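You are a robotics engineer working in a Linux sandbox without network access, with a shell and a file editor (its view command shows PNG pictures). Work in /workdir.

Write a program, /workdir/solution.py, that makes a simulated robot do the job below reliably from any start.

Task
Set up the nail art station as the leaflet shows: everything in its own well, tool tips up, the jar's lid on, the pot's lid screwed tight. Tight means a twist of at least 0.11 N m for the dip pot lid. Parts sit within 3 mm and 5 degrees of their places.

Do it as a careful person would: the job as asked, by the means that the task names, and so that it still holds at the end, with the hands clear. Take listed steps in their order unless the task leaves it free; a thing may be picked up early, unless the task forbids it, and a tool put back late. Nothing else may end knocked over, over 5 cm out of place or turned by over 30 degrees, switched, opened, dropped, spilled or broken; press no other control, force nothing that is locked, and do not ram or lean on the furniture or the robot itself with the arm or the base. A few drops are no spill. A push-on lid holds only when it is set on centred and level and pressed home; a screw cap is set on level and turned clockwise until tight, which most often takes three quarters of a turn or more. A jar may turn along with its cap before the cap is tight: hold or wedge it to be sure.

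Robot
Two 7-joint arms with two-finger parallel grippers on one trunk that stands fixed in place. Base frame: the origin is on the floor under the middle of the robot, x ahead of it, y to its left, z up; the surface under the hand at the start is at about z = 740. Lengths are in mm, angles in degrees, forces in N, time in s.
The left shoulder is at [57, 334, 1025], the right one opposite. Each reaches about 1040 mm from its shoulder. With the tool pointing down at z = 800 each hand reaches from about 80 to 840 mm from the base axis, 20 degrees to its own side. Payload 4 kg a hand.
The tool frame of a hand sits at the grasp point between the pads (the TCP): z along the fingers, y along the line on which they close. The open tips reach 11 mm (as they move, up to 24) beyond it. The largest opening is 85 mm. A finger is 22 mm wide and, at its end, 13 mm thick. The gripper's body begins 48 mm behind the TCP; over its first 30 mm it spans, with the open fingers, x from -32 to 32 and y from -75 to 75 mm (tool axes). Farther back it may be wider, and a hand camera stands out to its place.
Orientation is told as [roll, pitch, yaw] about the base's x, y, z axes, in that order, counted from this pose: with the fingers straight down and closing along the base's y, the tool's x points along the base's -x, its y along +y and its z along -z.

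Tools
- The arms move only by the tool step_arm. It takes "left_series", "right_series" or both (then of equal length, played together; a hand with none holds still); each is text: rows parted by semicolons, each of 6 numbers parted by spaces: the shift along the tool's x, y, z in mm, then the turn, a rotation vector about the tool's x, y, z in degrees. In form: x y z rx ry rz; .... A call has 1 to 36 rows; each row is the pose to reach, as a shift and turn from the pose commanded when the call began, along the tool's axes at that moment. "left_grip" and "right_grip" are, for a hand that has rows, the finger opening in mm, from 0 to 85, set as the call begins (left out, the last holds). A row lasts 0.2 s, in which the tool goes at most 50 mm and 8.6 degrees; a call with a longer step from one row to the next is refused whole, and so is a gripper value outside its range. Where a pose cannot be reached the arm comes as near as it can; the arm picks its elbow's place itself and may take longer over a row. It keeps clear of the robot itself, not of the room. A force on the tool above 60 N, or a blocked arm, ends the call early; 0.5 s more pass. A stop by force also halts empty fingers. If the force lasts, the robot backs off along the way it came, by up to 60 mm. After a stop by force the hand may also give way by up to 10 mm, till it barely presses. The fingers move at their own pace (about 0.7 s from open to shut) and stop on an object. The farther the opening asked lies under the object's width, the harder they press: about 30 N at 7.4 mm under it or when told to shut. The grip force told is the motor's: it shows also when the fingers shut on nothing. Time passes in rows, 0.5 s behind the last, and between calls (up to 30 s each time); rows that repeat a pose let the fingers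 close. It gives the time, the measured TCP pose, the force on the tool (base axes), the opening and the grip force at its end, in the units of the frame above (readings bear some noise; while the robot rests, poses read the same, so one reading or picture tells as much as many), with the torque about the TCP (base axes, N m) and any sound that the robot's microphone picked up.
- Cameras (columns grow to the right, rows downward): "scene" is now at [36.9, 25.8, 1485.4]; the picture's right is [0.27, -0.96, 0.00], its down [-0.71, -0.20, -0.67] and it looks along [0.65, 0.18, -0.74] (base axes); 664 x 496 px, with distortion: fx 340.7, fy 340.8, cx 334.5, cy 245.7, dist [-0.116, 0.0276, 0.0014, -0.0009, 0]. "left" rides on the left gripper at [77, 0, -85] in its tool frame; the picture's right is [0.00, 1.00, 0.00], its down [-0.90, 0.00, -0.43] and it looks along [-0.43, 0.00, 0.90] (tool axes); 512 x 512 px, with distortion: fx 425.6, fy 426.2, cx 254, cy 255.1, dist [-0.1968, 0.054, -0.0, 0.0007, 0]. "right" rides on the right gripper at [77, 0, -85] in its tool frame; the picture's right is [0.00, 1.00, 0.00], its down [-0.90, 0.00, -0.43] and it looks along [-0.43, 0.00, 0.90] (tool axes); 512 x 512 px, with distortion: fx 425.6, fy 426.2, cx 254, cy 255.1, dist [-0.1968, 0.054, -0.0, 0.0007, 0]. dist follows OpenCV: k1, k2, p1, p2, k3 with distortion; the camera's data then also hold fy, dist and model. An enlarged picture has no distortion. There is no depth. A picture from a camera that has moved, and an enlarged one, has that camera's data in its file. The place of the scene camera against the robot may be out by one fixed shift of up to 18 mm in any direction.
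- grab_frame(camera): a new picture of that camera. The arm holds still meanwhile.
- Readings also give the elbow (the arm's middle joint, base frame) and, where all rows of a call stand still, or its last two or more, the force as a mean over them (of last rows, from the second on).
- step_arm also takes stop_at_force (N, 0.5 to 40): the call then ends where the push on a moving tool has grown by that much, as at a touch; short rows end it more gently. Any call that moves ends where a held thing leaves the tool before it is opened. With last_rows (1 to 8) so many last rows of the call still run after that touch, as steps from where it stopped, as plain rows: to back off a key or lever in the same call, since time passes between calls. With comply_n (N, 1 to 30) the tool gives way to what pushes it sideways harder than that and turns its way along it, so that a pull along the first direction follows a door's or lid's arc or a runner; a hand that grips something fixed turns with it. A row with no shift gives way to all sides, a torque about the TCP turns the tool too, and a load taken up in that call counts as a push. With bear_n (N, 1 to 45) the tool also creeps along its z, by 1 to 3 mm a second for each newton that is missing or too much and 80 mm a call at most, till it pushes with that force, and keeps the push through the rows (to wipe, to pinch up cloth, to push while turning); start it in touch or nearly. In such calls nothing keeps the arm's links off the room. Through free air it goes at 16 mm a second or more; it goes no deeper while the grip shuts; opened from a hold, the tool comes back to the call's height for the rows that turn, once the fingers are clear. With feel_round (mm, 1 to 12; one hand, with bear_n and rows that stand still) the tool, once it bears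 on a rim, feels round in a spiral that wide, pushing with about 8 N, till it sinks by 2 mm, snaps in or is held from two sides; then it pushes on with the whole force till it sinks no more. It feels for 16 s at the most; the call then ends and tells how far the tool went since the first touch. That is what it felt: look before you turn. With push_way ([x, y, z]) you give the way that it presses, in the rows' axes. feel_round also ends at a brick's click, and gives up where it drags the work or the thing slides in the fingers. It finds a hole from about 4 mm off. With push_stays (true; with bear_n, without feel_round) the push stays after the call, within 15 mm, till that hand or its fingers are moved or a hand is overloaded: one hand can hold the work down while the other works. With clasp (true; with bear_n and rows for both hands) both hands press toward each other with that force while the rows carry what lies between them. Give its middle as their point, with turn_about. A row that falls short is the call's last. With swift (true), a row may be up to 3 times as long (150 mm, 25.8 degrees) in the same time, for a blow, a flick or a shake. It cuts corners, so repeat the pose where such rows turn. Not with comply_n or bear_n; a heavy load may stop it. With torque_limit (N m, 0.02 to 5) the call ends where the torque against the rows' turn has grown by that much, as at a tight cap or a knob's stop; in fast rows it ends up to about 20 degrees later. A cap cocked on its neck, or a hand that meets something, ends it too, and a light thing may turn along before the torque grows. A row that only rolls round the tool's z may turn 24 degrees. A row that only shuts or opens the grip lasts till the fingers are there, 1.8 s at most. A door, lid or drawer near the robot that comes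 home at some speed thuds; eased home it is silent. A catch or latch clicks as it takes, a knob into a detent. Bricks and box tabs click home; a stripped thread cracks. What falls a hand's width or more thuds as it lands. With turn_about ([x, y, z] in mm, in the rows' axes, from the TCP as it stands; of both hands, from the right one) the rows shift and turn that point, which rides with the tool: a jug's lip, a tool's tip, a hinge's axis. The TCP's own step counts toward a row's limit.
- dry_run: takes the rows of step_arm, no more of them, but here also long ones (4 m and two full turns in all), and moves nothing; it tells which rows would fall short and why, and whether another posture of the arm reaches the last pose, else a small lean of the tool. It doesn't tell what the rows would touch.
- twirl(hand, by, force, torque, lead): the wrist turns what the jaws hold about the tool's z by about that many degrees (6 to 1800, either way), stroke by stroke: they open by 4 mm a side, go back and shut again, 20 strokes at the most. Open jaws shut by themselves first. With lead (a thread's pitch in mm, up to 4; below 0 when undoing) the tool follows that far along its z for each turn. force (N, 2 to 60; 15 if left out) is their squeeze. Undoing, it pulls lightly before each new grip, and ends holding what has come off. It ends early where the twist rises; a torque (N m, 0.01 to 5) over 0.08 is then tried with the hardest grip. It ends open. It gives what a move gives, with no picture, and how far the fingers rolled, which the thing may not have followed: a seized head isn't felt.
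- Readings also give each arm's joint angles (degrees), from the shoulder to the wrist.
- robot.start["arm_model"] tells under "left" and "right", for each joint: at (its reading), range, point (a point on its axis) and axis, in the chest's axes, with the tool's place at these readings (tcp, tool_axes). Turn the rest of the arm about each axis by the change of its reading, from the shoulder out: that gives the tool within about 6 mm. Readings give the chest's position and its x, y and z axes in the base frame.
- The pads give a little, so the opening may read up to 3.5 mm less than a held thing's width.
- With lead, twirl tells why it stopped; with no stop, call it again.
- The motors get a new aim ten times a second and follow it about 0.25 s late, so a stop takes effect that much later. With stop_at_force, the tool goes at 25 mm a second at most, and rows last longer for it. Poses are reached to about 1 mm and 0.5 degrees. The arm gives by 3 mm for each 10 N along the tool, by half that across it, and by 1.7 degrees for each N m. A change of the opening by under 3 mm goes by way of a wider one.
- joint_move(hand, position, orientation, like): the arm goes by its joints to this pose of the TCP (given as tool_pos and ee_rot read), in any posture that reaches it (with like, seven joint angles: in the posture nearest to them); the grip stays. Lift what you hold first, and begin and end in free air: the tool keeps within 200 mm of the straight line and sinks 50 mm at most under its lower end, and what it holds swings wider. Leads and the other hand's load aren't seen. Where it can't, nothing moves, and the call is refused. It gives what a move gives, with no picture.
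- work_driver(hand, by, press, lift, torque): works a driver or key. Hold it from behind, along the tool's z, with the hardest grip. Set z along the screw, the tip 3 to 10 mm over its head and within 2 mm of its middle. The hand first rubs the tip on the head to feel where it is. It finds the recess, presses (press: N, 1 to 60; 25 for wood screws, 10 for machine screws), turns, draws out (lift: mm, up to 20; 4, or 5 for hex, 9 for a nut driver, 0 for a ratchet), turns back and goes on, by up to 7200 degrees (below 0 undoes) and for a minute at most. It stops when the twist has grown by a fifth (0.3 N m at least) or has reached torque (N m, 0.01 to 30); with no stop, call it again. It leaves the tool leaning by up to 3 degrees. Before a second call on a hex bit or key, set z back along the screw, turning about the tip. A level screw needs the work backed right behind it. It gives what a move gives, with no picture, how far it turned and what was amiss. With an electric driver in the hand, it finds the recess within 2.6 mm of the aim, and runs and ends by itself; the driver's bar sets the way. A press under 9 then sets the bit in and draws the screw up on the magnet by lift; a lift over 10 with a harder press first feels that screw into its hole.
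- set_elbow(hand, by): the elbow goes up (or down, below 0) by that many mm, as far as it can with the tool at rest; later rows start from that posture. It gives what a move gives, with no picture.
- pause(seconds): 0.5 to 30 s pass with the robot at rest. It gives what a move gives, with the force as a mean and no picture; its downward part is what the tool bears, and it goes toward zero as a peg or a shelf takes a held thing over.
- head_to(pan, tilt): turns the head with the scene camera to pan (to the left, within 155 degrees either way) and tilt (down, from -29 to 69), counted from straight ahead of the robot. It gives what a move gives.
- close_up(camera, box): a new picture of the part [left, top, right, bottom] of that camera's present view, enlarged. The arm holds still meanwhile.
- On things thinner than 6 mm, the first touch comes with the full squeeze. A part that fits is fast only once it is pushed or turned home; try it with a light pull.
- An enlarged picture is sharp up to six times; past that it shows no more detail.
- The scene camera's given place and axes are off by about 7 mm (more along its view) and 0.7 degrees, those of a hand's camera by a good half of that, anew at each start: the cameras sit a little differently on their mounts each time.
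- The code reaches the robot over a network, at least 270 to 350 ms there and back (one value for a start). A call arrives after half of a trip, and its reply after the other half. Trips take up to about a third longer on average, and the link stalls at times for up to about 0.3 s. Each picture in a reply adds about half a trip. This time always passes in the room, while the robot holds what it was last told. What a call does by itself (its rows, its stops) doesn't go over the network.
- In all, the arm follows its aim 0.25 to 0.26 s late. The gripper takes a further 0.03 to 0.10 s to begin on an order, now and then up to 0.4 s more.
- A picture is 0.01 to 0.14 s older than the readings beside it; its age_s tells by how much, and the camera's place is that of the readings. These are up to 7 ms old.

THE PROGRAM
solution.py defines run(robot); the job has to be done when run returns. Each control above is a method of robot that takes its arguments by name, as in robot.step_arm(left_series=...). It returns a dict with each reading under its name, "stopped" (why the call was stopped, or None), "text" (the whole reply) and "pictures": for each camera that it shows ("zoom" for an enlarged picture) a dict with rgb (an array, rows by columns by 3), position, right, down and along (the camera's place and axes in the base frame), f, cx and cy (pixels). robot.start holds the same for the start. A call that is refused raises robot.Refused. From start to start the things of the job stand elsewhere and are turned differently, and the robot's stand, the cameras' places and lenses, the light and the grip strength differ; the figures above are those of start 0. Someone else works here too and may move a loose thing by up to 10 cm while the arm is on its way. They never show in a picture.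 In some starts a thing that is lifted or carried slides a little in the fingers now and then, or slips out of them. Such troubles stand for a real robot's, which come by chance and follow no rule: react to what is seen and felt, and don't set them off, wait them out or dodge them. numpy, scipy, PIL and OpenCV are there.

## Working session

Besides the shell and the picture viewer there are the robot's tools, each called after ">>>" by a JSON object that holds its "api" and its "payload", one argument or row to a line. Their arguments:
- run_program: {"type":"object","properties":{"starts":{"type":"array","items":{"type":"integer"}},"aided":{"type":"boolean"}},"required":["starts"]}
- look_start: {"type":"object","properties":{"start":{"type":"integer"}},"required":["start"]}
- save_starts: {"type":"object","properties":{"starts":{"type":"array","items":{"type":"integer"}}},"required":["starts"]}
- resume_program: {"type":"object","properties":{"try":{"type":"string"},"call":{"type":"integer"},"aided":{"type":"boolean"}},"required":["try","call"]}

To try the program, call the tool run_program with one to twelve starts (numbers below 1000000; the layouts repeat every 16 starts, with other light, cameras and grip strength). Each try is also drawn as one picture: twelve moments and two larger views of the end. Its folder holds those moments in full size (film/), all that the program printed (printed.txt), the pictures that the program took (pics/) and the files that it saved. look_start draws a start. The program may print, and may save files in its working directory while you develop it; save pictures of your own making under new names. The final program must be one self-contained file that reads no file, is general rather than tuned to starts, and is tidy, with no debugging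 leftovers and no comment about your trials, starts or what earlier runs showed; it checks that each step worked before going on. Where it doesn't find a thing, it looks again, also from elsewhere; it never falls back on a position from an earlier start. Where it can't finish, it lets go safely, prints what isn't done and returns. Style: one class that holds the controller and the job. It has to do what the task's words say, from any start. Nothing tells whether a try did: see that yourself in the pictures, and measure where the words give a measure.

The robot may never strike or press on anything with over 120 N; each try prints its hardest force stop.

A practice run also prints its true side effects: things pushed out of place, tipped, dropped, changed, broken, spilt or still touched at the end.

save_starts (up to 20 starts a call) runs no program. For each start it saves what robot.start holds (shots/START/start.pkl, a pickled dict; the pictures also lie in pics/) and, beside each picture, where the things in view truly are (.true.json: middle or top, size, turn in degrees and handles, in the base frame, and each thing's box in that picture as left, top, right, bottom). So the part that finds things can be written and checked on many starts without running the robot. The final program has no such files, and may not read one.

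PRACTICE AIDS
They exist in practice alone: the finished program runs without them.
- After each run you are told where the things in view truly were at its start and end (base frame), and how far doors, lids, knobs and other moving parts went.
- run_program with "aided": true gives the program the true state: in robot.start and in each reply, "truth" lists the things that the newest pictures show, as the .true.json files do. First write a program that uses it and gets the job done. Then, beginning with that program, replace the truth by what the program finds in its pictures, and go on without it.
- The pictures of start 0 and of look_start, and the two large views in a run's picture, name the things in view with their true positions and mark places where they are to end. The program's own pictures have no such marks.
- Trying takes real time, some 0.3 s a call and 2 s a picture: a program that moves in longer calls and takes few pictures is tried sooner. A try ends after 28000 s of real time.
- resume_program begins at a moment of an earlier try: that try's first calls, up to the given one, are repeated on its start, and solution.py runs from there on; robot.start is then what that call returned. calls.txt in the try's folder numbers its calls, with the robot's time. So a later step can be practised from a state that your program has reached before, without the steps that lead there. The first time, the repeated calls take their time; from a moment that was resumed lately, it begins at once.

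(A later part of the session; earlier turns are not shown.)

```bash
cd /workdir/dev; sed -n 1,520p p5_robot.py
```

```text
# ---------------------------------------------------------------------------------- the robot

SEEN = 0.5          # the least score at which a part counts as found
TIGHT = 0.2         # the twist, in N m, to which the pot's lid is screwed; the task asks for 0.11
PITCH = 3.0         # of the pot's thread
SLIDE = 22.0        # how far a carried part may slide in the fingers and still clear everything
TRIES = 8           # for each part


class Setback(Exception):
    """A step did not work out."""


class Station:
    """The controller and the job."""

    def __init__(self, robot):
        self.robot = robot
        self.readings = dict(robot.start)
        chest, arms = np.array(robot.start["chest position"]), robot.start["arm_model"]
        self.shoulders = {hand: chest + arms[hand]["point"][1] for hand in SIDES}
        self.mounts = dict.fromkeys(SIDES, MOUNT)
        self.scene_error = np.eye(4)        # from the head camera's given pose to its real one
        self.desk = DESK
        self.organiser = None
        self.leaflets = []
        self.rest = None                    # the pose of the rest on which the tools lie
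        self.ground = np.zeros((0, 3))      # spots that look like the desk
        self.shelf = np.zeros((0, 3))       # those of them on which a part can safely be set down
        self.models = dict(PARTS)
        self.places = {}        # where each part was last seen
        self.last_seen = {}     # the same for parts that have gone missing
        self.unsearched = {}    # for a missing part: the spots at which no hand has looked for it yet
        self.held = {}          # for a hand that holds a part: its name, its pose in the hand, and the opening
        self.seated = set()     # the parts that have been put in their places
        self.relayed = set()    # the parts that have been set down on their way
        self.snags = []         # a hand's poses for grips that came to nothing
        self.mirages = []       # parts that the head took to be where a hand then did not find them

    # ------------------------------------------------------------------------------ readings

    def call(self, control, **arguments):
        """Works one of the robot's controls, and tells why it stopped early if it did."""
        try:
            reply = getattr(self.robot, control)(**arguments)
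        except self.robot.Refused as refusal:
            raise Setback(f"a move was refused: {refusal}") from refusal
        self.readings.update(reply)
        return reply["stopped"]

    def tool(self, hand):
        pose = shift(*self.readings[f"{hand}_tool_pos"])
        pose[:3, :3] = Rotation.from_euler("xyz", self.readings[f"{hand}_ee_rot"], degrees=True).as_matrix()
        return pose @ DOWN

    def width(self, hand):
        return self.readings[f"{hand}_width"]

    def load(self, hand):
        """The pose of the part that a hand holds."""
        return self.tool(hand) @ self.held[hand][1]

    # ----------------------------------------------------------------------- what stands where

    def parts_but(self, names):
        return [(self.models[name], pose) for name, pose in self.places.items() if name not in names]

    def obstacles(self, *names):
        """Points on all that stands on the desk, but for these parts."""
        things = [(ORGANISER, self.organiser), *((LEAFLET, pose) for pose in self.leaflets)]
        if self.rest is not None and not set(names) & set(TOOLS):
            things.append((REST, self.rest))
        return np.vstack([apply(pose, model.skin) for model, pose in things + self.parts_but(names)])

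    def blockers(self, *names):
        """What may hide a thing from a camera, but for the things named."""
        things = self.parts_but(names)
        things += [(self.models[name], self.load(hand)) for hand, (name, *_) in self.held.items() if name not in names]
        if "organiser" not in names:
            things.append((ORGANISER, self.organiser))
        return [(body, pose, 1.5) for model, pose in things for body in model.solids]

    def target(self, name):
        """Where the leaflet puts a part."""
        if name in LIDS:
            vessel, height = LIDS[name]
            return self.places[vessel] @ shift(z=height)
        x, y, _, depth = WELLS[name]
        return self.organiser @ shift(x, y, TOP - depth)

    def vacant(self, name, pose):
        """Whether a part could be here, given what else is."""
        middle = apply(pose, self.models[name].solids[0].middle)
        for leaflet in self.leaflets:
            x, y, _ = apply(inv(leaflet), middle)
            if abs(x) < 210 and y > 0:
                return False
        if sunk(self.organiser, apply(pose, self.models[name].skin)) > 4:
            return False
        others = self.parts_but([name, LIDS[name][0]] if name in LIDS else [name])
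        return all(gap(model.solids, where, middle[None]) > 3 for model, where in others)

    # -------------------------------------------------------------------------------- moving

    def play(self, hand, poses, grip=None, **options):
        """Moves a hand through these poses, and tells why it stopped early if it did."""
        if grip is not None:
            options[f"{hand}_grip"] = float(np.clip(grip, 0, 85))
        for first in range(0, len(poses), 30):
            back = inv(self.tool(hand))
            if first and norm((back @ poses[first - 1])[:3, 3]) > 15:
                raise Setback("the arm fell short")
            rows = (" ".join(f"{value:.2f}" for value in vector_of(back @ pose)) for pose in poses[first:first + 30])
            stopped = self.call("step_arm", **{f"{hand}_series": ";".join(rows)}, **options)
            if self.slipped(hand):
                raise Setback("it slipped out of the fingers")
            if stopped:
                return stopped
        return None

    def slipped(self, hand):
        return hand in self.held and self.width(hand) < self.held[hand][2] - 4

    def move(self, hand, goal, grip=None, pace=40.0):
        """Moves a hand straight to a pose through free air."""
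        stopped = self.play(hand, line(self.tool(hand), goal, pace), grip)
        if stopped:
            raise Setback(stopped)

    def settle(self, hand, goal, within=0.8):
        """Moves a hand straight to a pose and corrects what it falls short by."""
        for _ in range(4):
            error = vector_of(inv(self.tool(hand)) @ goal)
            if norm(error[:3]) < within and norm(error[3:]) < 0.5 * within + 0.2:
                return
            self.move(hand, goal, pace=20.0)
        if norm((self.tool(hand) - goal)[:3, 3]) > within + 2.5:
            raise Setback("the arm fell short")

    def feel(self, hand, goal, force, pace):
        """Moves a hand straight to a pose until it touches something; tells whether it did."""
        return self.play(hand, line(self.tool(hand), goal, pace), stop_at_force=force) is not None

    def grip(self, hand, width):
        self.play(hand, [self.tool(hand)], grip=width)

    def path(self, hand, goal):
        """Poses on the way to a goal that keep the wrist off its stops, with the fingers down in between if need be."""
        start, shoulder, pace = self.tool(hand), self.shoulders[hand], 20 if hand in self.held else 40
        for first, last in ((start, goal), (drawn_in(shoulder, start), drawn_in(shoulder, goal))):
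            head, tail = [start, *line(start, first, pace)], line(last, goal, pace)
            roll = 180 - SIDES[hand] * self.readings[f"{hand}_joint angles"][6]
            for pose in [*head, *between(first, last, 24), *tail]:
                roll += wrap(posture(shoulder, pose)[2] - roll)
            poses = [*head, *line(first, last, pace, -360 * (roll // 360)), *tail]
            stretch, bend, _ = np.max([posture(shoulder, pose) for pose in poses], axis=0)
            if stretch < 722 and bend < 112:
                break
        return poses

    def route(self, hand, goal, width):
        """Poses that lead a hand over everything to a spot above the goal; a load stays as low as it can."""
        path = self.path(hand, goal)
        groups = [(hand_bodies(width), np.eye(4))]
        if hand in self.held:
            name, inside, _ = self.held[hand]
            groups += [(self.models[name].solids, shift(z=slide) @ inside) for slide in (0, SLIDE)]
        corners = np.vstack([apply(inside, body.corners) for bodies, inside in groups for body in bodies])
        points = np.zeros((0, 3)) if self.organiser is None else self.obstacles()
        low = (hand in self.held and {*self.places, *self.seated, name} == set(PARTS)
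               and np.ptp([tilt_of(pose) for pose in path]) < 20)

        def clear_height(pose):
            height = self.desk + (2 if low else 90) - (corners @ pose[2, :3]).min()
            if not low or pose is path[0]:
                height = max(height, pose[2, 3])
            while height < self.desk + 400 and any(gap(bodies, shift(z=height - pose[2, 3]) @ pose @ inside, points)
                                                   < 12 for bodies, inside in groups):
                height += 4
            return height

        heights = maximum_filter1d([clear_height(pose) for pose in path], 3)
        heights[-1] = max(heights[-1], goal[2, 3])
        heights = np.minimum(np.maximum.accumulate(heights), np.maximum.accumulate(heights[::-1])[::-1])
        return [shift(z=height - pose[2, 3]) @ pose for pose, height in zip(path, heights)]

    def travel(self, hand, goal, grip=None, within=3.0):
        """Takes a hand to a pose by rising, crossing over, and coming down; with a load it goes slowly."""
        poses = self.route(hand, goal, max(self.width(hand), grip or 0))
        rows = line(self.tool(hand), poses[0], 20)
        for one, other in zip(poses, poses[1:]):
            rows += line(one, other, 22 if hand in self.held else 44)
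        stopped = self.play(hand, rows, grip)
        if stopped:
            raise Setback(stopped)
        self.settle(hand, goal, within)

    def twisted(self, hand):
        swivel, pitch, twist, _, _, bend, _ = self.readings[f"{hand}_joint angles"]
        return abs(swivel) > 80 or pitch < 0 or abs(twist) > 100 or bend < 0

    def park(self, hand):
        """Takes a hand out of the other's way and out of the head's view, and untwists its arm."""
        side = SIDES[hand]
        goal = hand_pose([460, 560 * side, self.desk + 280], 180)
        if norm((self.tool(hand) - goal)[:3, 3]) < 20:
            return
        with suppress(Setback):
            self.travel(hand, goal, within=8.0)
        astray = norm((self.tool(hand) - goal)[:3, 3]) > 20
        if (astray or self.twisted(hand)) and hand not in self.held and self.tool(hand)[2, 3] > self.desk + 220:
            self.call("joint_move", hand=hand, position=goal[:3, 3].tolist(), orientation=[0, 0, 180],
                      like=[15 * side, 25, -20 * side, 85, 10 * side, 75, -20 * side])
        elif astray:
            self.move(hand, shift(z=60) @ self.tool(hand))
            raise Setback("an arm could not get out of the way")

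    def reach_out(self, hand, goal, grip=None):
        self.park(OTHER[hand])
        self.travel(hand, goal, grip)

    # -------------------------------------------------------------------------------- seeing

    def bare_desk(self, camera):
        """The spots on the desk that the organiser does not hide from a camera."""
        if self.organiser is None:
            return self.ground
        return self.ground[~hidden(camera[:3, 3], self.ground, [(ORGANISER.solids[0], self.organiser, 20)])]

    def look(self, hand):
        """A new picture from a hand's camera."""
        picture = self.robot.grab_frame(camera=hand)["pictures"][hand]
        pose = self.tool(hand) @ self.mounts[hand]
        view = make_view(picture, pose, self.bare_desk(pose))
        view.blockers = [(body, self.tool(hand), 1.5) for body in hand_bodies(self.width(hand))[:4]]
        view.blockers += [(body, self.tool(OTHER[hand]), 3.0) for body in hand_bodies(self.width(OTHER[hand]))]
        return view

    def survey(self):
        """Three enlarged pictures of the desk from the head, with the arms out of the way."""
        for hand in SIDES:
            self.park(hand)
        self.call("head_to", pan=3, tilt=55)
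        lens, views = self.robot.start["pictures"]["scene"], []
        for column in (-1, 0, 1):
            box = np.array([column - 1, -0.78, column + 1, 0.78]) * 0.45 * lens["f"] + [lens["cx"], lens["cy"]] * 2
            box = np.clip(box, 0, [*lens["rgb"].shape[1::-1]] * 2).astype(int).tolist()
            picture = self.robot.close_up(camera="scene", box=box)["pictures"]["zoom"]
            pose = self.scene_error @ camera_pose(picture)
            views.append(make_view(picture, pose, self.bare_desk(pose)))
        return views

    def find_organiser(self, views):
        """The organiser's pose in the head's pictures."""
        box, blockers, fits = np.array([-150, 150, -80, 80]), self.blockers("organiser"), []
        for rough in stencil(views, "wood", sheet(WORK_AREA, 5, self.desk + TOP), box, box + [-30, 30, -30, 30]):
            view = min(views, key=lambda view: norm(project(view, rough[:3, 3]) - view.size / 2))
            attitudes = [turn(z=bearing(rough[:, 0]) + yaw) for yaw in (-2, 0, 2, 178, 180, 182)]
            for pose in search(view, ORGANISER, attitudes, grid(24, 3) + rough[:3, 3] - TOP * UP, keep=3):
                fits.append(refine_level([view], ORGANISER, pose, blockers, reach=4, rise=3))
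        fit = best_of(fits)
        if fit.score < SEEN:
            raise Setback("the organiser was not found")
        return fit.pose

    def find_leaflets(self, views):
        """Finds the leaflet's pages, which stand behind the organiser and must not be brushed."""
        area = (apply(self.organiser, ORGANISER.corners)[:, 0].max(), 1000, -540, 900)
        poses = stencil(views, "paper", sheet(area, 4, self.desk), (-210, 210, 0, 36), (-240, 240, -24, 36),
                        keep=4, yaws=range(-120, -59, 3))
        self.leaflets = []
        for fit in sorted((refine_level(views, LEAFLET, pose, reach=12) for pose in poses), key=lambda fit: -fit.score):
            if fit.score > 0.4 and all(abs(apply(inv(other), fit.pose[:3, 3])[0]) > 380 for other in self.leaflets):
                self.leaflets.append(fit.pose)

    def find(self, views, name, area=WORK_AREA):
        """The best fit of a part in this area: a tool on the rest or the desk, anything else upright."""
        model, blockers = self.models[name], self.blockers(name)
        if name in TOOLS:
            fits = [fit for height in ((14, 0) if self.rest is not None else (14,))
                    for fit in find_lying(views, model, area, self.desk + height, blockers)]
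            for fit in fits if self.rest is not None else ():
                x, y, z = apply(inv(self.rest) @ fit.pose, model.solids[0].middle)
                fit.score -= 0.1 * ((abs(x) < 45 and abs(y) < 70) != (z > 11))      # it neither floats nor sinks
        else:
            fits = find_upright(views, model, area, self.desk, blockers)
            if name in self.last_seen:
                fits += [fit for fit in find_upright(views, model, area, self.desk + TOP, blockers)
                         if sunk(self.organiser, fit.pose[None, :3, 3]) > -30]
        if name in self.last_seen and (name not in LIDS or LIDS[name][0] in self.places):
            fits.append(refine_level(views, model, self.target(name), blockers))
        fit = best_of(fit for fit in fits if self.vacant(name, fit.pose))
        return polish(views, model, fit.pose, blockers, reach=2.5) if fit.score > 0.2 else fit

    def find_parts(self, views):
        """Finds the parts that are not yet in place: those of telling colours, and then the pale ones."""
        self.places = {name: pose for name, pose in self.places.items() if name in self.seated}
        telling, pale = ("jar", "pot", "pot lid", "amber", "jade", "cocoa", *TOOLS), ("ivory", "saucer", "jar lid")
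        for group in (*zip(telling), pale):
            fits = {name: self.find(views, name) for name in group if name not in self.seated}
            for name, fit in sorted(fits.items(), key=lambda pair: -pair[1].score):
                if fit.score and not self.vacant(name, fit.pose):
                    fit = self.find(views, name)
                if fit.score > SEEN - 0.05 and not any(other == name and norm((pose - fit.pose)[:3, 3]) < 10
                                                       for other, pose in self.mirages):
                    self.places[name] = fit.pose

    def resurvey(self):
        """New pictures from the head; the organiser is followed if they show it elsewhere."""
        views = self.survey()
        fit = refine_level(views, ORGANISER, self.organiser, self.blockers("organiser"))
        if fit.support < 0.5:
            self.follow(self.find_organiser(views))
        return views

    def seek(self, name):
        """Looks for a part with a hand where it was last seen, then with the head, then with a hand all over."""
        near = self.last_seen.get(name, self.rest if name in TOOLS and self.rest is not None else self.organiser)
        near = apply(near, self.models[name].solids[0].middle)[:2]
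        if name in self.last_seen and self.search_round(name, near):
            return
        self.find_parts(self.resurvey())
        spots = sheet(np.array(WORK_AREA) + [140, -90, 170, -100], 200, 0).reshape(-1, 3)[:, :2]
        spots = self.unsearched.setdefault(name, iter([near, *sorted(spots, key=lambda spot: norm(spot - near))]))
        if name not in self.places and not any(self.search_round(name, spot) for spot in islice(spots, 3)):
            raise Setback("it was not found")

    def search_round(self, name, spot):
        """Looks at a spot from three sides for a part in any attitude; tells whether it is there."""
        hand, model, blockers = "left" if spot[1] > 0 else "right", self.models[name], self.blockers(name)
        stations = ((-100, 270, 130), (100, 270, 130), (0, 290, 90), (180, 290, 110), (50, 300, 60), (180, 300, 0))
        views = list(islice(self.views_round(hand, np.r_[spot, self.desk + 25], stations), 3))
        if len(views) < 2:
            return False
        fit = self.find(views, name, around(spot, 140))
        fit.score += 0.08       # a thing at rest is most often level
        for cloud in patches(views, model, around(spot, 140), self.desk, blockers):
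            if fit.score < SEEN + 0.3:
                fits = find_anyhow(views, model, cloud, self.organiser, blockers)
                fit = best_of([fit, *(other for other in fits if self.vacant(name, other.pose))])
        if fit.score < SEEN + 0.08:
            return False
        pose = right_way_up(views, model, fit, blockers).pose
        if tilt_of(pose) < 5:
            pose = polish(views, model, levelled(pose), blockers, reach=3, rise=2).pose
        self.places[name] = pose
        return True

    def views_round(self, hand, point, stations):
        """Pictures of a point from those stations (azimuth, height, distance out) that a hand can reach."""
        for azimuth, height, out in stations:
            pose = self.vantage(hand, point, bearing(point - self.shoulders[hand]) + SIDES[hand] * azimuth, height, out)
            if pose is not None:
                self.reach_out(hand, pose, grip=85)
                yield self.look(hand)

    def vantage(self, hand, point, azimuth, height, out):
        """A pose from which a hand's camera, so high and so far out to that side, sees the point."""
        eye = point + apply(turn(z=azimuth), [out, 0, height])
        points, options = self.obstacles(), []
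        for lean, swing in product((0, 15, 30, -15, -30), (0, -20, 20, -45, 45, -90, 90)):
            pose = hand_pose([0, 0, 0], azimuth + 180 + swing, lean)
            pose = shift(*(eye - apply(pose, MOUNT[:3, 3]))) @ pose
            askew = angle_between(point - eye, (pose @ MOUNT @ turn(x=6))[:3, 2])
            if askew < 20 and gap(hand_bodies(85), pose, points) > 25:
                options.append((strain(self.shoulders[hand], pose) + askew, pose))
        cost, pose = min(options, key=lambda option: option[0], default=(np.inf, None))
        return pose if cost < np.inf else None

    def sight_organiser(self, view, rise=1.0):
        """The organiser's pose in a hand camera's picture, which may have it off in height by rise."""
        blockers = self.blockers("organiser")
        last = shift(z=self.desk - self.organiser[2, 3]) @ self.organiser
        fits = [refine_level([view], ORGANISER, last, blockers, 4, rise)]
        if fits[0].support < 0.7:
            attitudes = [turn(z=bearing(last[:, 0]) + yaw) for yaw in (-3, 0, 3)]
            guesses = [pose for height in {0, *np.round([-0.1 * rise, 0.1 * rise]) * 8}
                       for pose in search(view, ORGANISER, attitudes, last[:3, 3] + grid(45, 3) + height * UP, keep=2)]
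            fits += [refine_level([view], ORGANISER, pose, blockers, 10, rise) for pose in [last, *guesses]]
        fit = surest(fits)
        if fit.support < 0.5:
            raise Setback("the organiser is not where it was")
        return fit.pose

    def calibrate(self, hand):
        """Finds how a camera sits on its hand, from views of the organiser from all round."""
        middle = apply(self.organiser, [0, 0, TOP])
        towards = self.shoulders[hand] - middle
        point, sights = middle + 40 * towards * [1, 1, 0] / norm(towards), []
        stations = ((-110, 250, 120), (-45, 300, 60), (0, 260, 30), (45, 230, 150), (110, 270, 110))
        for view in self.views_round(hand, point, stations):
            with suppress(Setback):
                fit = refine_freely([view], ORGANISER, self.sight_organiser(view, rise=10), reach=3, tilt=2)
                sights.append((self.tool(hand), inv(view.pose) @ fit.pose))
        if len(sights) < 3:
            raise Setback("the organiser cannot be seen from enough sides")
        guess = shift(*self.organiser[:2, 3], self.desk) @ turn(z=bearing(self.organiser[:, 0]))

        def placed(unknowns):
            return shift(*unknowns[6:9]) @ guess @ turn(z=unknowns[9])

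        def errors(unknowns):
            return np.concatenate([vector_of(inv(placed(unknowns)) @ tool @ MOUNT @ step(unknowns[:6]) @ seen)
                                   * [1, 1, 1, 3, 3, 3] for tool, seen in sights])

        spread, unknowns = [6, 6, 8, 0.7, 0.7, 0.7, 50, 50, 0.7, 5], np.zeros(10)
        for scale in (20, 4, 1, 0.4):
            unknowns = solve(errors, 1.0, unknowns, spread, scale)
        if np.sort(abs(errors(unknowns)))[-3] > 2.5:
            raise Setback("the views of the organiser disagree")
        self.mounts[hand], self.organiser = MOUNT @ step(unknowns[:6]), placed(unknowns)

    def get_ready(self):
        """Calibrates the cameras on the organiser, and finds what stands on the desk."""
        views = self.survey()
        seen = self.organiser = self.find_organiser(views)
        self.ground = desk_spots(views, self.desk)
        self.find_leaflets(views)
        heights = []
        for hand in SIDES:
            self.calibrate(hand)
            heights.append(self.organiser[2, 3])
        self.desk = self.organiser[2, 3] = np.mean(heights)
        error = self.organiser @ inv(refine_freely(views, ORGANISER, seen, tilt=0.3).pose)
        self.scene_error = error @ self.scene_error
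        for view in views:
            view.pose = error @ view.pose
        self.find_leaflets(views)
        self.find_parts(views)
        tools = [self.places[name] for name in TOOLS if name in self.places]
        if tools:
            x, y, _ = np.mean([apply(pose, [0, 0, 55]) for pose in tools], axis=0)
            self.rest = shift(x, y, self.desk) @ turn(z=bearing(tools[0][:, 2]))
        self.ground = desk_spots(views, self.desk)
        points = self.obstacles()
        sides = ConvexHull(points[points[:, 2] < self.desk + 6, :2]).equations      # between these is desk
        self.shelf = self.ground[(self.ground[:, :2] @ sides[:, :2].T + sides[:, 2]).max(1) < -20]

    def lose(self, name, pose):
        self.places.pop(name, None)
        self.seated.discard(name)
        self.unsearched.pop(name, None)
        self.last_seen[name] = pose

    def sight(self, view, name):
        """Finds a part in a hand camera's picture, where it last was or near by; tells how far off."""
        model, last, blockers = self.models[name], self.places[name], self.blockers(name)
        if name not in TOOLS:
            fit = polish([view], model, last, blockers)
        elif tilt_of(last) < 45:
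            fit = surest(way([view], model, last, blockers) for way in (polish, refine_leaning))
        else:
            fit = best_of(polish([view], model, pose, blockers, rise=0.5) for pose in (last, end_over_end(model, last)))
        fit.score = max(fit.score, fit.support - 0.2)       # from straight above, a part shows little of its colour
        for reach in (20, 140):
            if fit.score < SEEN + 0.15:
                area = around(apply(last, model.solids[0].middle), reach + 60 * (name in TOOLS))
                fit = best_of([fit, self.find([view], name, area)])
        if fit.score < SEEN:
            self.lose(name, last)
            self.mirages.append((name, last))
            raise Setback("it is not where it was")
        if name not in TOOLS:       # its outline does not tell which way it faces
            by = bearing((inv(fit.pose) @ last)[:, 0])
            fit.pose = fit.pose @ turn(z=by - wrap(by, 90) * model.square)
        self.places[name] = fit.pose
        return norm((fit.pose - last)[:3, 3])

    def sight_neighbours(self, view, name):
        """Brings the places of the loose parts round a part up to date."""
        for other, pose in list(self.places.items()):
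            if other == name or other in self.seated or norm((pose - self.places[name])[:2, 3]) > 200:
                continue
            model, blockers = self.models[other], self.blockers(other)
            fit = refine_level([view], model, pose, blockers, reach=7)
            if fit.score < 0.25 and shown_share(view, model, pose, blockers) > 0.6:
                fit = self.find([view], other, around(apply(pose, model.solids[0].middle), 170))
            if fit.score > SEEN + 0.1:
                self.places[other] = fit.pose

    def read_turn(self, view, name):
        """Finds which way the saucer's dots or the open pot's labels face."""
        marked = name == "saucer" or name == "pot" and "pot lid" not in self.seated
        if marked and tilt_of(self.places[name]) < 3:
            by = (dots_turn if name == "saucer" else slit_turn)(view, self.places[name])
            if by is None:
                raise Setback("it cannot be seen which way it faces")
            self.places[name] = self.places[name] @ turn(z=by)

    def sight_load(self, hand, view):
        """Finds how a part sits in the fingers, which it may have slid in; tells by how much it has swung."""
        name, inside, width = self.held[hand]
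        model, tool, blockers = self.models[name], self.tool(hand), self.blockers(name)
        pads = shift(z=fingertip(width) - 10)

        def fit_from(first, spread, reach):
            return refine([view], model, lambda u: tool @ pads @ step(first + u) @ inv(pads) @ inside,
                          spread, reach, blockers)

        give = 0.3 if name in TOOLS else 3.0        # the pads clamp a tool all along their length
        fit = fit_from(np.zeros(6), [0.8, 0.5, 0.8, 0.3, max(give / 2, 0.3), 1], 2.0)
        slides = [(out, 0) for out in (0, 5, 10, 15)]
        if name not in TOOLS:
            slides += [(2, 9), (2, -9)]
        for enough in (1.0, 0.5):
            if fit.support < enough:
                slid = surest(fit_from(np.array([0, 0, out, 0, swing, 0]), [give, 0.5, 3, 0.3, give * 1.6, 1], 3.0)
                              for out, swing in slides)
                fit = slid if slid.support > fit.support + 0.12 else fit
            slides = product((0, 7, 14, 21, 28), (0,) if name in TOOLS else range(-40, 41, 10))
        if fit.support > 0.35:
            spin = foot_turn(view, fit.pose) if name in SQUARE_BOTTLES else 0.0     # closing fingers may spin one
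            self.held[hand] = name, inv(tool) @ fit.pose @ turn(z=spin), width
        return angle_between(inside[:3, 2], self.held[hand][1][:3, 2])

    # ------------------------------------------------------------------------------ planning

    def cost_of(self, hand, pose, width, points, clear=3.0):
        """How awkward and cramped a pose near the desk is, and the way up from it."""
        shoulder = self.shoulders[hand]
```

```bash
cd /workdir/dev; sed -n 520,1010p p5_robot.py
```

```text
        shoulder = self.shoulders[hand]
        cost = strain(shoulder, pose) + 0.3 * strain(shoulder, shift(z=85) @ pose)
        if cost == np.inf:
            return cost
        room = gap(hand_bodies(width), pose, points)
        return cost + 3 * max(14 - room, 0) if room > clear else np.inf

    def drawn_back(self, pose, grasp, width):
        """A grasp on a part at this pose, drawn back to keep the fingertips off what is under it, and by how much."""
        tips = apply(pose @ grasp, np.vstack([pad.corners for pad in hand_bodies(width)[:2]]))
        room = min(tips[:, 2].min() - self.desk, gap(ORGANISER.solids, self.organiser, tips))
        back = max(1.5 - room, 0) / abs((pose @ grasp)[2, 2])
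        return grasp @ shift(z=-back), back

    def settings(self, hand, name, grasp, target, points, known=None):
        """The cheapest way to set a part down with this grasp: its cost, and the part's turn."""
        known = {} if known is None else known
        options = []
        for by in range(0, 360, self.models[name].period or 15):
            pose = target @ turn(z=by) @ grasp
            key = (hand, *np.round(pose[:3].ravel(), 2))
            if key not in known:
                known[key] = self.cost_of(hand, pose, self.models[name].width + 10, points, clear=1.0)
            options.append((known[key], by))
        return min(options)

    def pickings(self, name, pose, anyhow=False):
        """The ways to pick a part up at this pose, the cheapest first; with anyhow, those that only free it."""
        model, points, ways = self.models[name], self.obstacles(name), []
        if anyhow:
            grips = list(product(range(-135, 136, 15), model.holds))
        else:
            grips = [(lean, model.holds[0] if abs(lean) > STEEP else None) for lean in range(-165, 166, 15)
                     if abs(lean) > STEEP or name not in TOOLS or tilt_of(pose) < 80]
        for yaw, (lean, hold) in product(range(0, 360, 90 if model.square else 15), grips):
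            ideal, width = grasp_on(name, yaw, lean, hold), hold[1] if hold else model.width
            slant, roll = 180 - tilt_of(pose @ ideal), abs((pose @ ideal)[2, 1])
            if slant > 52 or roll > (0.72 if model.square or anyhow else 0.14) or (hold and abs(lean) < 45):
                continue
            grasp, back = self.drawn_back(pose, ideal, width)
            goal = pose @ grasp
            for hand in SIDES:
                if back > 6.5 or strain(self.shoulders[hand], lookout(goal)) == np.inf:
                    continue
                cost, more = min((self.cost_of(hand, goal, width + more, points, more / 7) + extra, more)
                                 for more, extra in ((20, 0), (8, 30), (5, 60)))
                change = vector_of(inv(self.tool(hand)) @ goal)
                cost += slant * (2 if hold else 1) + back + norm(change[3:]) / 40 + norm(change[:3]) / 150
                cost += 40 * sum(norm(vector_of(inv(snag) @ goal)) < 12 for snag in self.snags)
                passed = bool(hold) and not anyhow
                if passed:
                    cost += strain(self.shoulders[hand], self.meeting(hand, inv(grasp)))
                if cost < np.inf:
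                    ways.append(SimpleNamespace(hand=hand, lean=lean, ideal=ideal, grasp=grasp, back=back, cost=cost,
                                                width=width, opening=width + more, passed=passed, direct=False))
        return sorted(ways, key=lambda way: way.cost)

    def plan(self, name, pose, slack=45.0):
        """The best way to take a part from this pose to its place without setting it down, or None.

        Picking it up that way may cost more than the easiest way by slack.
        """
        if name not in TOOLS and tilt_of(pose) > 3:
            return None
        target, points, known, best = self.target(name), self.obstacles(name), {}, None
        ways = self.pickings(name, pose)
        for way in [way for way in ways if way.cost < ways[0].cost + slack]:
            if best and way.cost > best.cost:
                break
            if way.passed:
                way.cost += self.settings(OTHER[way.hand], name, grasp_on(name, 0), target, points, known)[0]
            elif name in LIDS and (way.lean or way.back):
                continue
            else:
                way.cost += self.settings(way.hand, name, way.grasp, target, points, known)[0]
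            if way.cost < (best.cost if best else np.inf):
                best, way.direct = way, True
        return best

    def choose(self, name):
        """How to pick a part up: for its place if that can be done, and else to set it down somewhere better."""
        pose = self.places[name]
        slack = np.inf if name in self.relayed else 45.0
        way = self.plan(name, pose, slack)
        ways = [way] if way else self.pickings(name, pose) or self.pickings(name, pose, anyhow=True)
        if not ways:
            self.lose(name, pose)
            self.mirages.append((name, pose))
            raise Setback("no hand can get hold of it")
        return ways[0]

    def free_spots(self, name, upright):
        """Spots with room for a part, well apart, and the roomiest near the middle first.

        An upright part may also stand on the flat stretch of the organiser round the tools' holes.
        """
        levels, points, rated = [self.shelf], self.obstacles(), []
        needed = 70 if name in TOOLS else self.models[name].radius + 18
        if upright:
            levels.append(apply(self.organiser, [(60, 40, TOP), (100, 40, TOP)]))
        for spots in levels:
            above = points[points[:, 2] > spots[:, 2].max(initial=0) + 2]
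            room = cKDTree(above[:, :2]).query(spots[:, :2])[0] - needed
            rated += [(4 * min(spare, 30) - norm(spot[:2] - [440, 0]), spot)
                      for spot, spare in zip(spots, room) if spare > 0]
        chosen = []
        for _, spot in sorted(rated, key=lambda pair: -pair[0]):
            if len(chosen) < 40 and all(norm(spot - other) > 25 for other in chosen):
                chosen.append(spot)
        return chosen

    def restings(self, hand):
        """Poses on the desk in which a hand can leave what it holds: upright if it may, and a tool on its side."""
        name, inside, width = self.held[hand]
        model, points = self.models[name], self.obstacles()
        tilts = {lean: tilt_of(hand_pose([0, 0, 0], 0, lean) @ inside) for lean in range(-70, STEEP + 6)}
        for wanted in (90,) if name in TOOLS else (0, 90, 180) if model.height > 40 else (0, 180):
            lean = min(tilts, key=lambda lean: abs(tilts[lean] - wanted))
            if abs(tilts[lean] - wanted) > (25 if name in TOOLS else 6):
                continue
            for spot in self.free_spots(name, wanted == 0):
                options = []
                for yaw in range(0, 360, 30):
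                    pose = hand_pose([0, 0, 0], yaw, lean) @ inside
                    pose = levelled(pose) if abs(tilts[lean] - wanted) < 6 else pose
                    corners = apply(pose, model.corners)
                    pose = shift(*(spot - [*corners[:, :2].mean(0), corners[:, 2].min()])) @ pose
                    options.append((self.cost_of(hand, pose @ inv(inside), width + 20, points, clear=1.0), pose))
                options.sort(key=lambda option: option[0])
                yield from (pose for cost, pose in options[:3 if model.square or wanted else 1] if cost < 70)

    # ------------------------------------------------------------------------------ handling

    def pick(self, name):
        """Finds a part, grips it, and tells how."""
        if name not in self.places:
            self.seek(name)
        model, way = self.models[name], self.choose(name)
        self.snags.append(self.places[name] @ way.grasp)
        self.reach_out(way.hand, lookout(self.snags[-1]), way.opening)
        view = self.look(way.hand)
        self.sight(view, name)
        self.sight_neighbours(view, name)
        self.read_turn(view, name)
        self.snags.pop()
        way = self.choose(name)
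        hand, goal = way.hand, self.places[name] @ way.grasp
        self.snags.append(goal)
        clear = shift(z=apply(inv(way.grasp), model.corners)[:, 2].min() - fingertip(way.width) - 14)
        self.reach_out(hand, lookout(goal), way.opening)
        self.settle(hand, goal @ clear, within=2.0)
        if self.sight(self.look(hand), name) > 5:
            raise Setback("it was moved")
        goal = self.places[name] @ self.drawn_back(self.places[name], way.ideal, way.width)[0]
        self.settle(hand, goal @ clear, within=1.5)
        pose = self.places[name]
        self.lose(name, pose)       # if the grip fails, it has to be looked for anew
        if self.feel(hand, goal, force=5, pace=5) and norm((self.tool(hand) - goal)[:3, 3]) > 2.5:
            raise Setback("the fingers met something on their way")
        fit = refine_level([self.look(hand)], model, pose, self.blockers(name), reach=2.5)
        if fit.support < 0.35:
            raise Setback("it is not between the fingers")
        self.close(hand, name, fit.pose, way.width)
        self.snags.pop()
        return way

    def close(self, hand, name, pose, width):
        """Shuts the fingers on a part at this pose; they centre it between them."""
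        self.grip(hand, 0)
        if not -4.5 < self.width(hand) - width < 3:
            raise Setback("the fingers did not close on it properly")
        inside = inv(self.tool(hand)) @ pose
        gripped = apply(inside, [0, 0, apply(inv(inside), [0, 0, fingertip(width) - 8])[2]])
        aligned = turn(*np.degrees(np.cross(inside[:3, 2], inside[:3, 2] * [1, 0, 1])))
        inside = shift(*gripped * [1, 0, 1]) @ aligned @ shift(*-gripped) @ inside
        self.held[hand] = name, inside, self.width(hand)
        self.places.pop(name, None)

    def release(self, hand):
        """Opens the fingers as far as there is room, and draws them back."""
        self.places[self.held[hand][0]] = self.load(hand)
        name, _, width = self.held.pop(hand)
        points = self.obstacles(name)
        more = next((by for by in (24, 17) if gap(hand_bodies(width + by), self.tool(hand), points) > 4), 10)
        self.grip(hand, width + more)
        self.withdraw(hand)

    def withdraw(self, hand):
        self.move(hand, lookout(self.tool(hand)), pace=25)

    def set_down(self, hand, pose):
        """Sets a held part down on the desk."""
        self.reach_out(hand, shift(z=25) @ pose @ inv(self.held[hand][1]))
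        self.sight_load(hand, self.look(hand))
        goal = pose @ inv(self.held[hand][1])
        self.settle(hand, shift(z=20) @ goal, within=3.0)
        touched = (self.feel(hand, shift(z=5) @ goal, force=3, pace=5)
                   or self.feel(hand, shift(z=-12) @ goal, force=2.5, pace=1))
        if not touched and self.held[hand][0] not in TOOLS:     # a tool swings in the fingers before it bears
            self.shelf = self.shelf[norm(self.shelf - pose[:3, 3], axis=1) > 80]
            raise Setback("there is nothing under it")
        self.release(hand)

    def put_aside(self, hand):
        """Sets a held part down on a free spot, from which it can go on to its place if there is one."""
        name, poses = self.held[hand][0], list(islice(self.restings(hand), 90))
        if not poses:
            raise Setback("there is no room to set it down")
        pose = next((pose for pose in poses if self.plan(name, pose)), poses[0])
        self.set_down(hand, pose)
        self.relayed.add(name)
        self.places[name] = pose
        if abs(wrap(tilt_of(pose), 90)) > 6:
            self.lose(name, pose)

    def let_go(self, hand):
        """Lowers a held part onto whatever is under it and leaves it there."""
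        name = self.held[hand][0]
        drop = apply(self.load(hand), self.models[name].corners)[:, 2].min() - self.desk + 10
        touched = self.feel(hand, shift(z=-drop) @ self.tool(hand), force=3, pace=4)
        if not touched and not (norm(self.ground - self.load(hand)[:3, 3], axis=1) < 40).any():
            raise Setback("there is nothing under it")
        self.release(hand)
        self.lose(name, self.places[name])

    def meeting(self, giver, inside, most=90):
        """The pose in which a hand holds a part out to the other; both lean alike, this one by so much at most."""
        side, way, lean = SIDES[giver], np.sign(inside[0, 2]), (180 - tilt_of(inside)) / 2
        return hand_pose([450, 70 * side, self.desk + 225], 90 * side * way, -min(lean, most) * way)

    def hand_over(self, giver):
        """Passes a part that is held round its waist to the other hand, which takes it by its upper end.

        The two hands close at right angles, so that between them they centre it both ways.
        """
        name, inside, _ = self.held[giver]
        taker, model = OTHER[giver], self.models[name]
        self.reach_out(giver, self.meeting(giver, inside, most=46))
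        self.settle(giver, self.meeting(giver, inside), within=3.0)
        self.sight_load(giver, self.look(giver))
        pose = self.load(giver)
        across = bearing(np.cross(self.tool(giver)[:3, 1], pose[:3, 2]) @ pose[:3, :3])
        goal = min((pose @ grasp_on(name, across + yaw) for yaw in (90, -90)),
                   key=lambda goal: strain(self.shoulders[taker], goal))
        self.travel(taker, goal @ shift(z=model.tips - model.height - 50), grip=min(model.width + 26, 72))
        self.settle(taker, goal @ shift(z=model.tips - model.height - 10), within=1.5)
        if self.feel(taker, goal, force=5, pace=5):
            raise Setback("the hands met")
        self.settle(taker, goal, within=0.9)
        self.close(taker, name, self.load(giver), model.width)
        del self.held[giver]
        self.grip(giver, girth(model) + 24)
        self.move(giver, self.tool(giver) @ shift(z=-80), pace=25)
        self.park(giver)
        return taker

    def follow(self, organiser):
        """Takes note of the organiser's new pose; what stands in it has gone along."""
        for name in self.seated & set(self.places):
            self.places[name] = organiser @ inv(self.organiser) @ self.places[name]
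        self.organiser = organiser

    def line_up(self, hand, rim):
        """Holds a part over its place and looks at both; gives the part's pose in that place."""
        name = self.held[hand][0]
        for _ in range(3):
            cost, by = self.settings(hand, name, inv(self.held[hand][1]), self.target(name), self.obstacles())
            if cost == np.inf:
                raise Setback("it cannot be set in its place as it is held")
            over = shift(z=rim + (65 if name in LIDS else 45)) @ self.target(name) @ turn(z=by)
            self.reach_out(hand, over @ inv(self.held[hand][1]))
            view = self.look(hand)
            if self.sight_load(hand, view) > 5:
                raise Setback("it has swung in the fingers")
            try:
                self.follow(self.sight_organiser(view))
            except Setback:
                self.resurvey()
                continue
            if norm((self.target(name) - self.load(hand))[:2, 3]) < 12:
                if name in LIDS:
                    self.sight_vessel(view, LIDS[name][0])
                return self.target(name) @ turn(z=by)
        raise Setback("it could not be lined up with its place")

    def sight_vessel(self, view, name):
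        """Finds just where the jar or the pot stands under its lid."""
        fit = polish([view], self.models[name], self.places[name], self.blockers(name), 2.5, rise=0.5)
        if fit.support < 0.4:
            self.lose(name, self.places[name])
            raise Setback(f"the {name} was not seen")
        self.places[name] = fit.pose

    def lower(self, hand, place, rim, seat):
        """Lowers a held part gently until it touches; tells how far over its place it is then."""
        goal = place @ inv(self.held[hand][1])
        if self.load(hand)[2, 3] - place[2, 3] > rim + 12:
            self.settle(hand, shift(z=rim + 30) @ goal, within=4.0)
            if self.feel(hand, shift(z=rim + 3) @ goal, force=4, pace=5):
                return self.load(hand)[2, 3] - place[2, 3]
        self.settle(hand, shift(z=rim + 3) @ goal, within=0.7)
        heights = [rim + 2]
        while heights[-1] > seat - 4:
            heights.append(heights[-1] - (3.5 if seat + 5 < heights[-1] < rim - 3 else 0.8))
        start = shift(z=goal[2, 3] - self.tool(hand)[2, 3]) @ self.tool(hand)
        self.play(hand, [shift(z=height) @ start for height in heights], stop_at_force=2.5)
        return self.load(hand)[2, 3] - place[2, 3]

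    def insert(self, hand, rim, seat=0.0):
        """Finds a held part's way in: over its place, it rests at seat when it is in, and at rim if not."""
        for reach, count in ((0, 2), (1.2, 4), (2.2, 7), (1.2, 4)):
            place = self.line_up(hand, rim)
            for index in range(count + 1):
                nudge = apply(turn(z=360 * index / count), [reach * (index > 0), 0, 0])
                height = self.lower(hand, shift(*nudge) @ place, rim, seat)
                if height < (rim + seat) / 2:
                    return height
                if height > rim + 2:
                    name, _, width = self.held[hand]        # it touched early, so it has slid in the fingers
                    slid = inv(self.tool(hand)) @ shift(z=rim - height) @ self.load(hand)
                    self.held[hand] = name, slid, width
        raise Setback("it did not go in")

    def press(self, hand, force):
        """Pushes a held part down until it bears with this force."""
        self.feel(hand, shift(z=-20) @ self.tool(hand), force=force, pace=1.2)

    def screw(self, hand):
        """Sets the pot's lid on its thread and turns it until the twist is well over what counts as tight."""
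        self.insert(hand, rim=8.4, seat=4.6)
        self.play(hand, [self.tool(hand)] * 5, bear_n=6)
        self.places["pot lid"] = self.load(hand)
        del self.held[hand]
        stopped = self.call("twirl", hand=hand, by=1000, force=30, torque=TIGHT, lead=PITCH)
        rolled = self.readings["fingers rolled"]
        tight = "torque asked for" in (stopped or "") and rolled > 250
        if tight:
            self.models["pot"] = CLOSED_POT
            self.seated.add("pot lid")
            del self.places["pot lid"]
        else:
            self.call("twirl", hand=hand, by=-min(rolled + 90, 720), force=40, lead=-PITCH)
        self.grip(hand, self.models["pot lid"].width + 22)
        self.withdraw(hand)
        if not tight:
            raise Setback("it did not screw down tight")

    # ------------------------------------------------------------------------------- the job

    def in_place(self, views, name):
        """Whether the pictures show a part in its place, however it is turned."""
        model, target = self.models[name], self.target(name)
        yaw, blockers = bearing((inv(target) @ self.places[name])[:, 0]), self.blockers(name)
        fits = [refine_level(views, model, target @ turn(z=yaw + by), blockers, reach=3, rise=0.5)
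                for by in ((0, -6, 6) if model.square else (0,))]
        if name in TOOLS and fits[0].support < 0.6:
            fits.append(refine_leaning(views, model, target @ turn(z=yaw), blockers))
        fit = surest(fits)
        if fit.support > 0.4 and norm(apply(inv(target) @ fit.pose, [0, 0, 25])[:2]) < 3:
            self.places[name] = fit.pose
            return True
        return False

    def askew(self, name, pose):
        """By how much a part at this pose is turned from how the leaflet shows it."""
        period = self.models[name].period
        return wrap(bearing((inv(self.target(name)) @ pose)[:, 0]), period) if period else 0.0

    def check(self, hand, name):
        """Looks whether a part sits in its place."""
        view = self.look(hand)
        self.follow(self.sight_organiser(view))
        if not self.in_place([view], name):
            self.seated.discard(name)
            raise Setback(f"the {name} does not sit in its place")
        self.seated.add(name)
        self.read_turn(view, name)

    def inspect(self):
        """Looks the whole station over from several sides, and takes note of what does not sit in its place."""
        middle = apply(self.organiser, [0, 0, TOP])
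        hand, views = "left" if middle[1] > 0 else "right", []
        for view in self.views_round(hand, middle, ((-100, 310, 130), (0, 320, 110), (100, 310, 130), (180, 330, 60))):
            try:
                view.pose = self.organiser @ inv(self.sight_organiser(view)) @ view.pose
            except Setback:
                self.resurvey()
                raise
            views.append(view)
        if not views:
            raise Setback("the station cannot be looked over")
        for name in PARTS:
            shown = name in self.seated and name in self.places and not (name == "jar" and "jar lid" in self.seated)
            if shown and not self.in_place(views, name) and not any(self.in_place([view], name) for view in views):
                self.lose(name, self.places[name])

    def true_up(self, name):
        """Turns a part in its well so that it faces as in the leaflet."""
        hand = self.pick(name).hand
        turned = self.load(hand) @ turn(z=-self.askew(name, self.load(hand)))
        self.move(hand, turned @ inv(self.held[hand][1]))
        self.release(hand)
        self.check(hand, name)

    def put_away(self, name):
        """Takes a part from where it is to its place."""
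        way = self.pick(name)
        hand = way.hand
        if way.passed and (way.direct or name not in TOOLS):
            hand = self.hand_over(hand)
        if not way.direct:
            self.put_aside(hand)
            return
        if name == "pot lid":
            self.screw(hand)
            self.check(hand, "pot")
            return
        height = self.insert(hand, 7 if name in LIDS else WELLS[name][3])
        if name == "jar lid" or height > 2:
            self.press(hand, 20 if name == "jar lid" else 9)
        self.release(hand)
        self.check(hand, name)

    def recover(self):
        """Frees the hands after a setback: what they hold is set down, and they go up."""
        for hand in list(self.held):
            if self.slipped(hand):
                self.lose(self.held[hand][0], self.load(hand))
                del self.held[hand]
        together = norm((self.tool("left") - self.tool("right"))[:3, 3]) < 150
        for hand in SIDES:
            if hand not in self.held and (together or self.tool(hand)[2, 3] < self.desk + 120):
                self.grip(hand, self.width(hand) + 12)
                self.withdraw(hand)
        for hand in list(self.held):
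            with suppress(Setback):
                self.put_aside(hand)
            if hand in self.held:
                self.let_go(hand)
        for hand in filter(self.twisted, SIDES):
            self.park(hand)

    def attempt(self, action, *arguments):
        """Tries a step once, with free hands; tells whether it worked."""
        try:
            self.recover()
            action(*arguments)
            return True
        except (Setback, ArithmeticError, LookupError, ValueError) as setback:
            print(f"Could not {action.__name__.replace('_', ' ')}", *(f"({what})" for what in arguments), "-", setback)
            return False

    def undone(self):
        """The parts that are not yet as the leaflet shows them, in its order."""
        return [name for name in PARTS if name not in self.seated or name in self.places
                and abs(self.askew(name, self.places[name])) > (4.5 if name in SQUARE_BOTTLES else 2.5)]

    def work(self):
        """Puts the parts away in the leaflet's order, until a last look finds nothing that can be bettered."""
        tries, inspected = dict.fromkeys([*PARTS, "inspection"], 0), False
        while True:
            ready = [name for name in self.undone()
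                     if tries[name] < TRIES and (name not in LIDS or LIDS[name][0] in self.seated)]
            if ready:
                tries[ready[0]] += 1
                in_well = ready[0] in self.seated and ready[0] not in SQUARE_BOTTLES     # a well hides a bottle's turn
                self.attempt(self.true_up if in_well else self.put_away, ready[0])
                inspected = False
            elif inspected or tries["inspection"] == TRIES:
                return
            else:
                tries["inspection"] += 1
                inspected = self.attempt(self.inspect)

    def run(self):
        """Does the job, takes the hands clear, and tells what is left undone."""
        if any(self.attempt(self.get_ready) for _ in range(3)):
            self.work()
        for hand in SIDES:
            any(self.attempt(self.park, hand) for _ in range(3))
        undone = self.undone()
        print(f"Not done: {', '.join(undone)}." if undone else "The station is set up.")


def run(robot):
    Station(robot).run()
```

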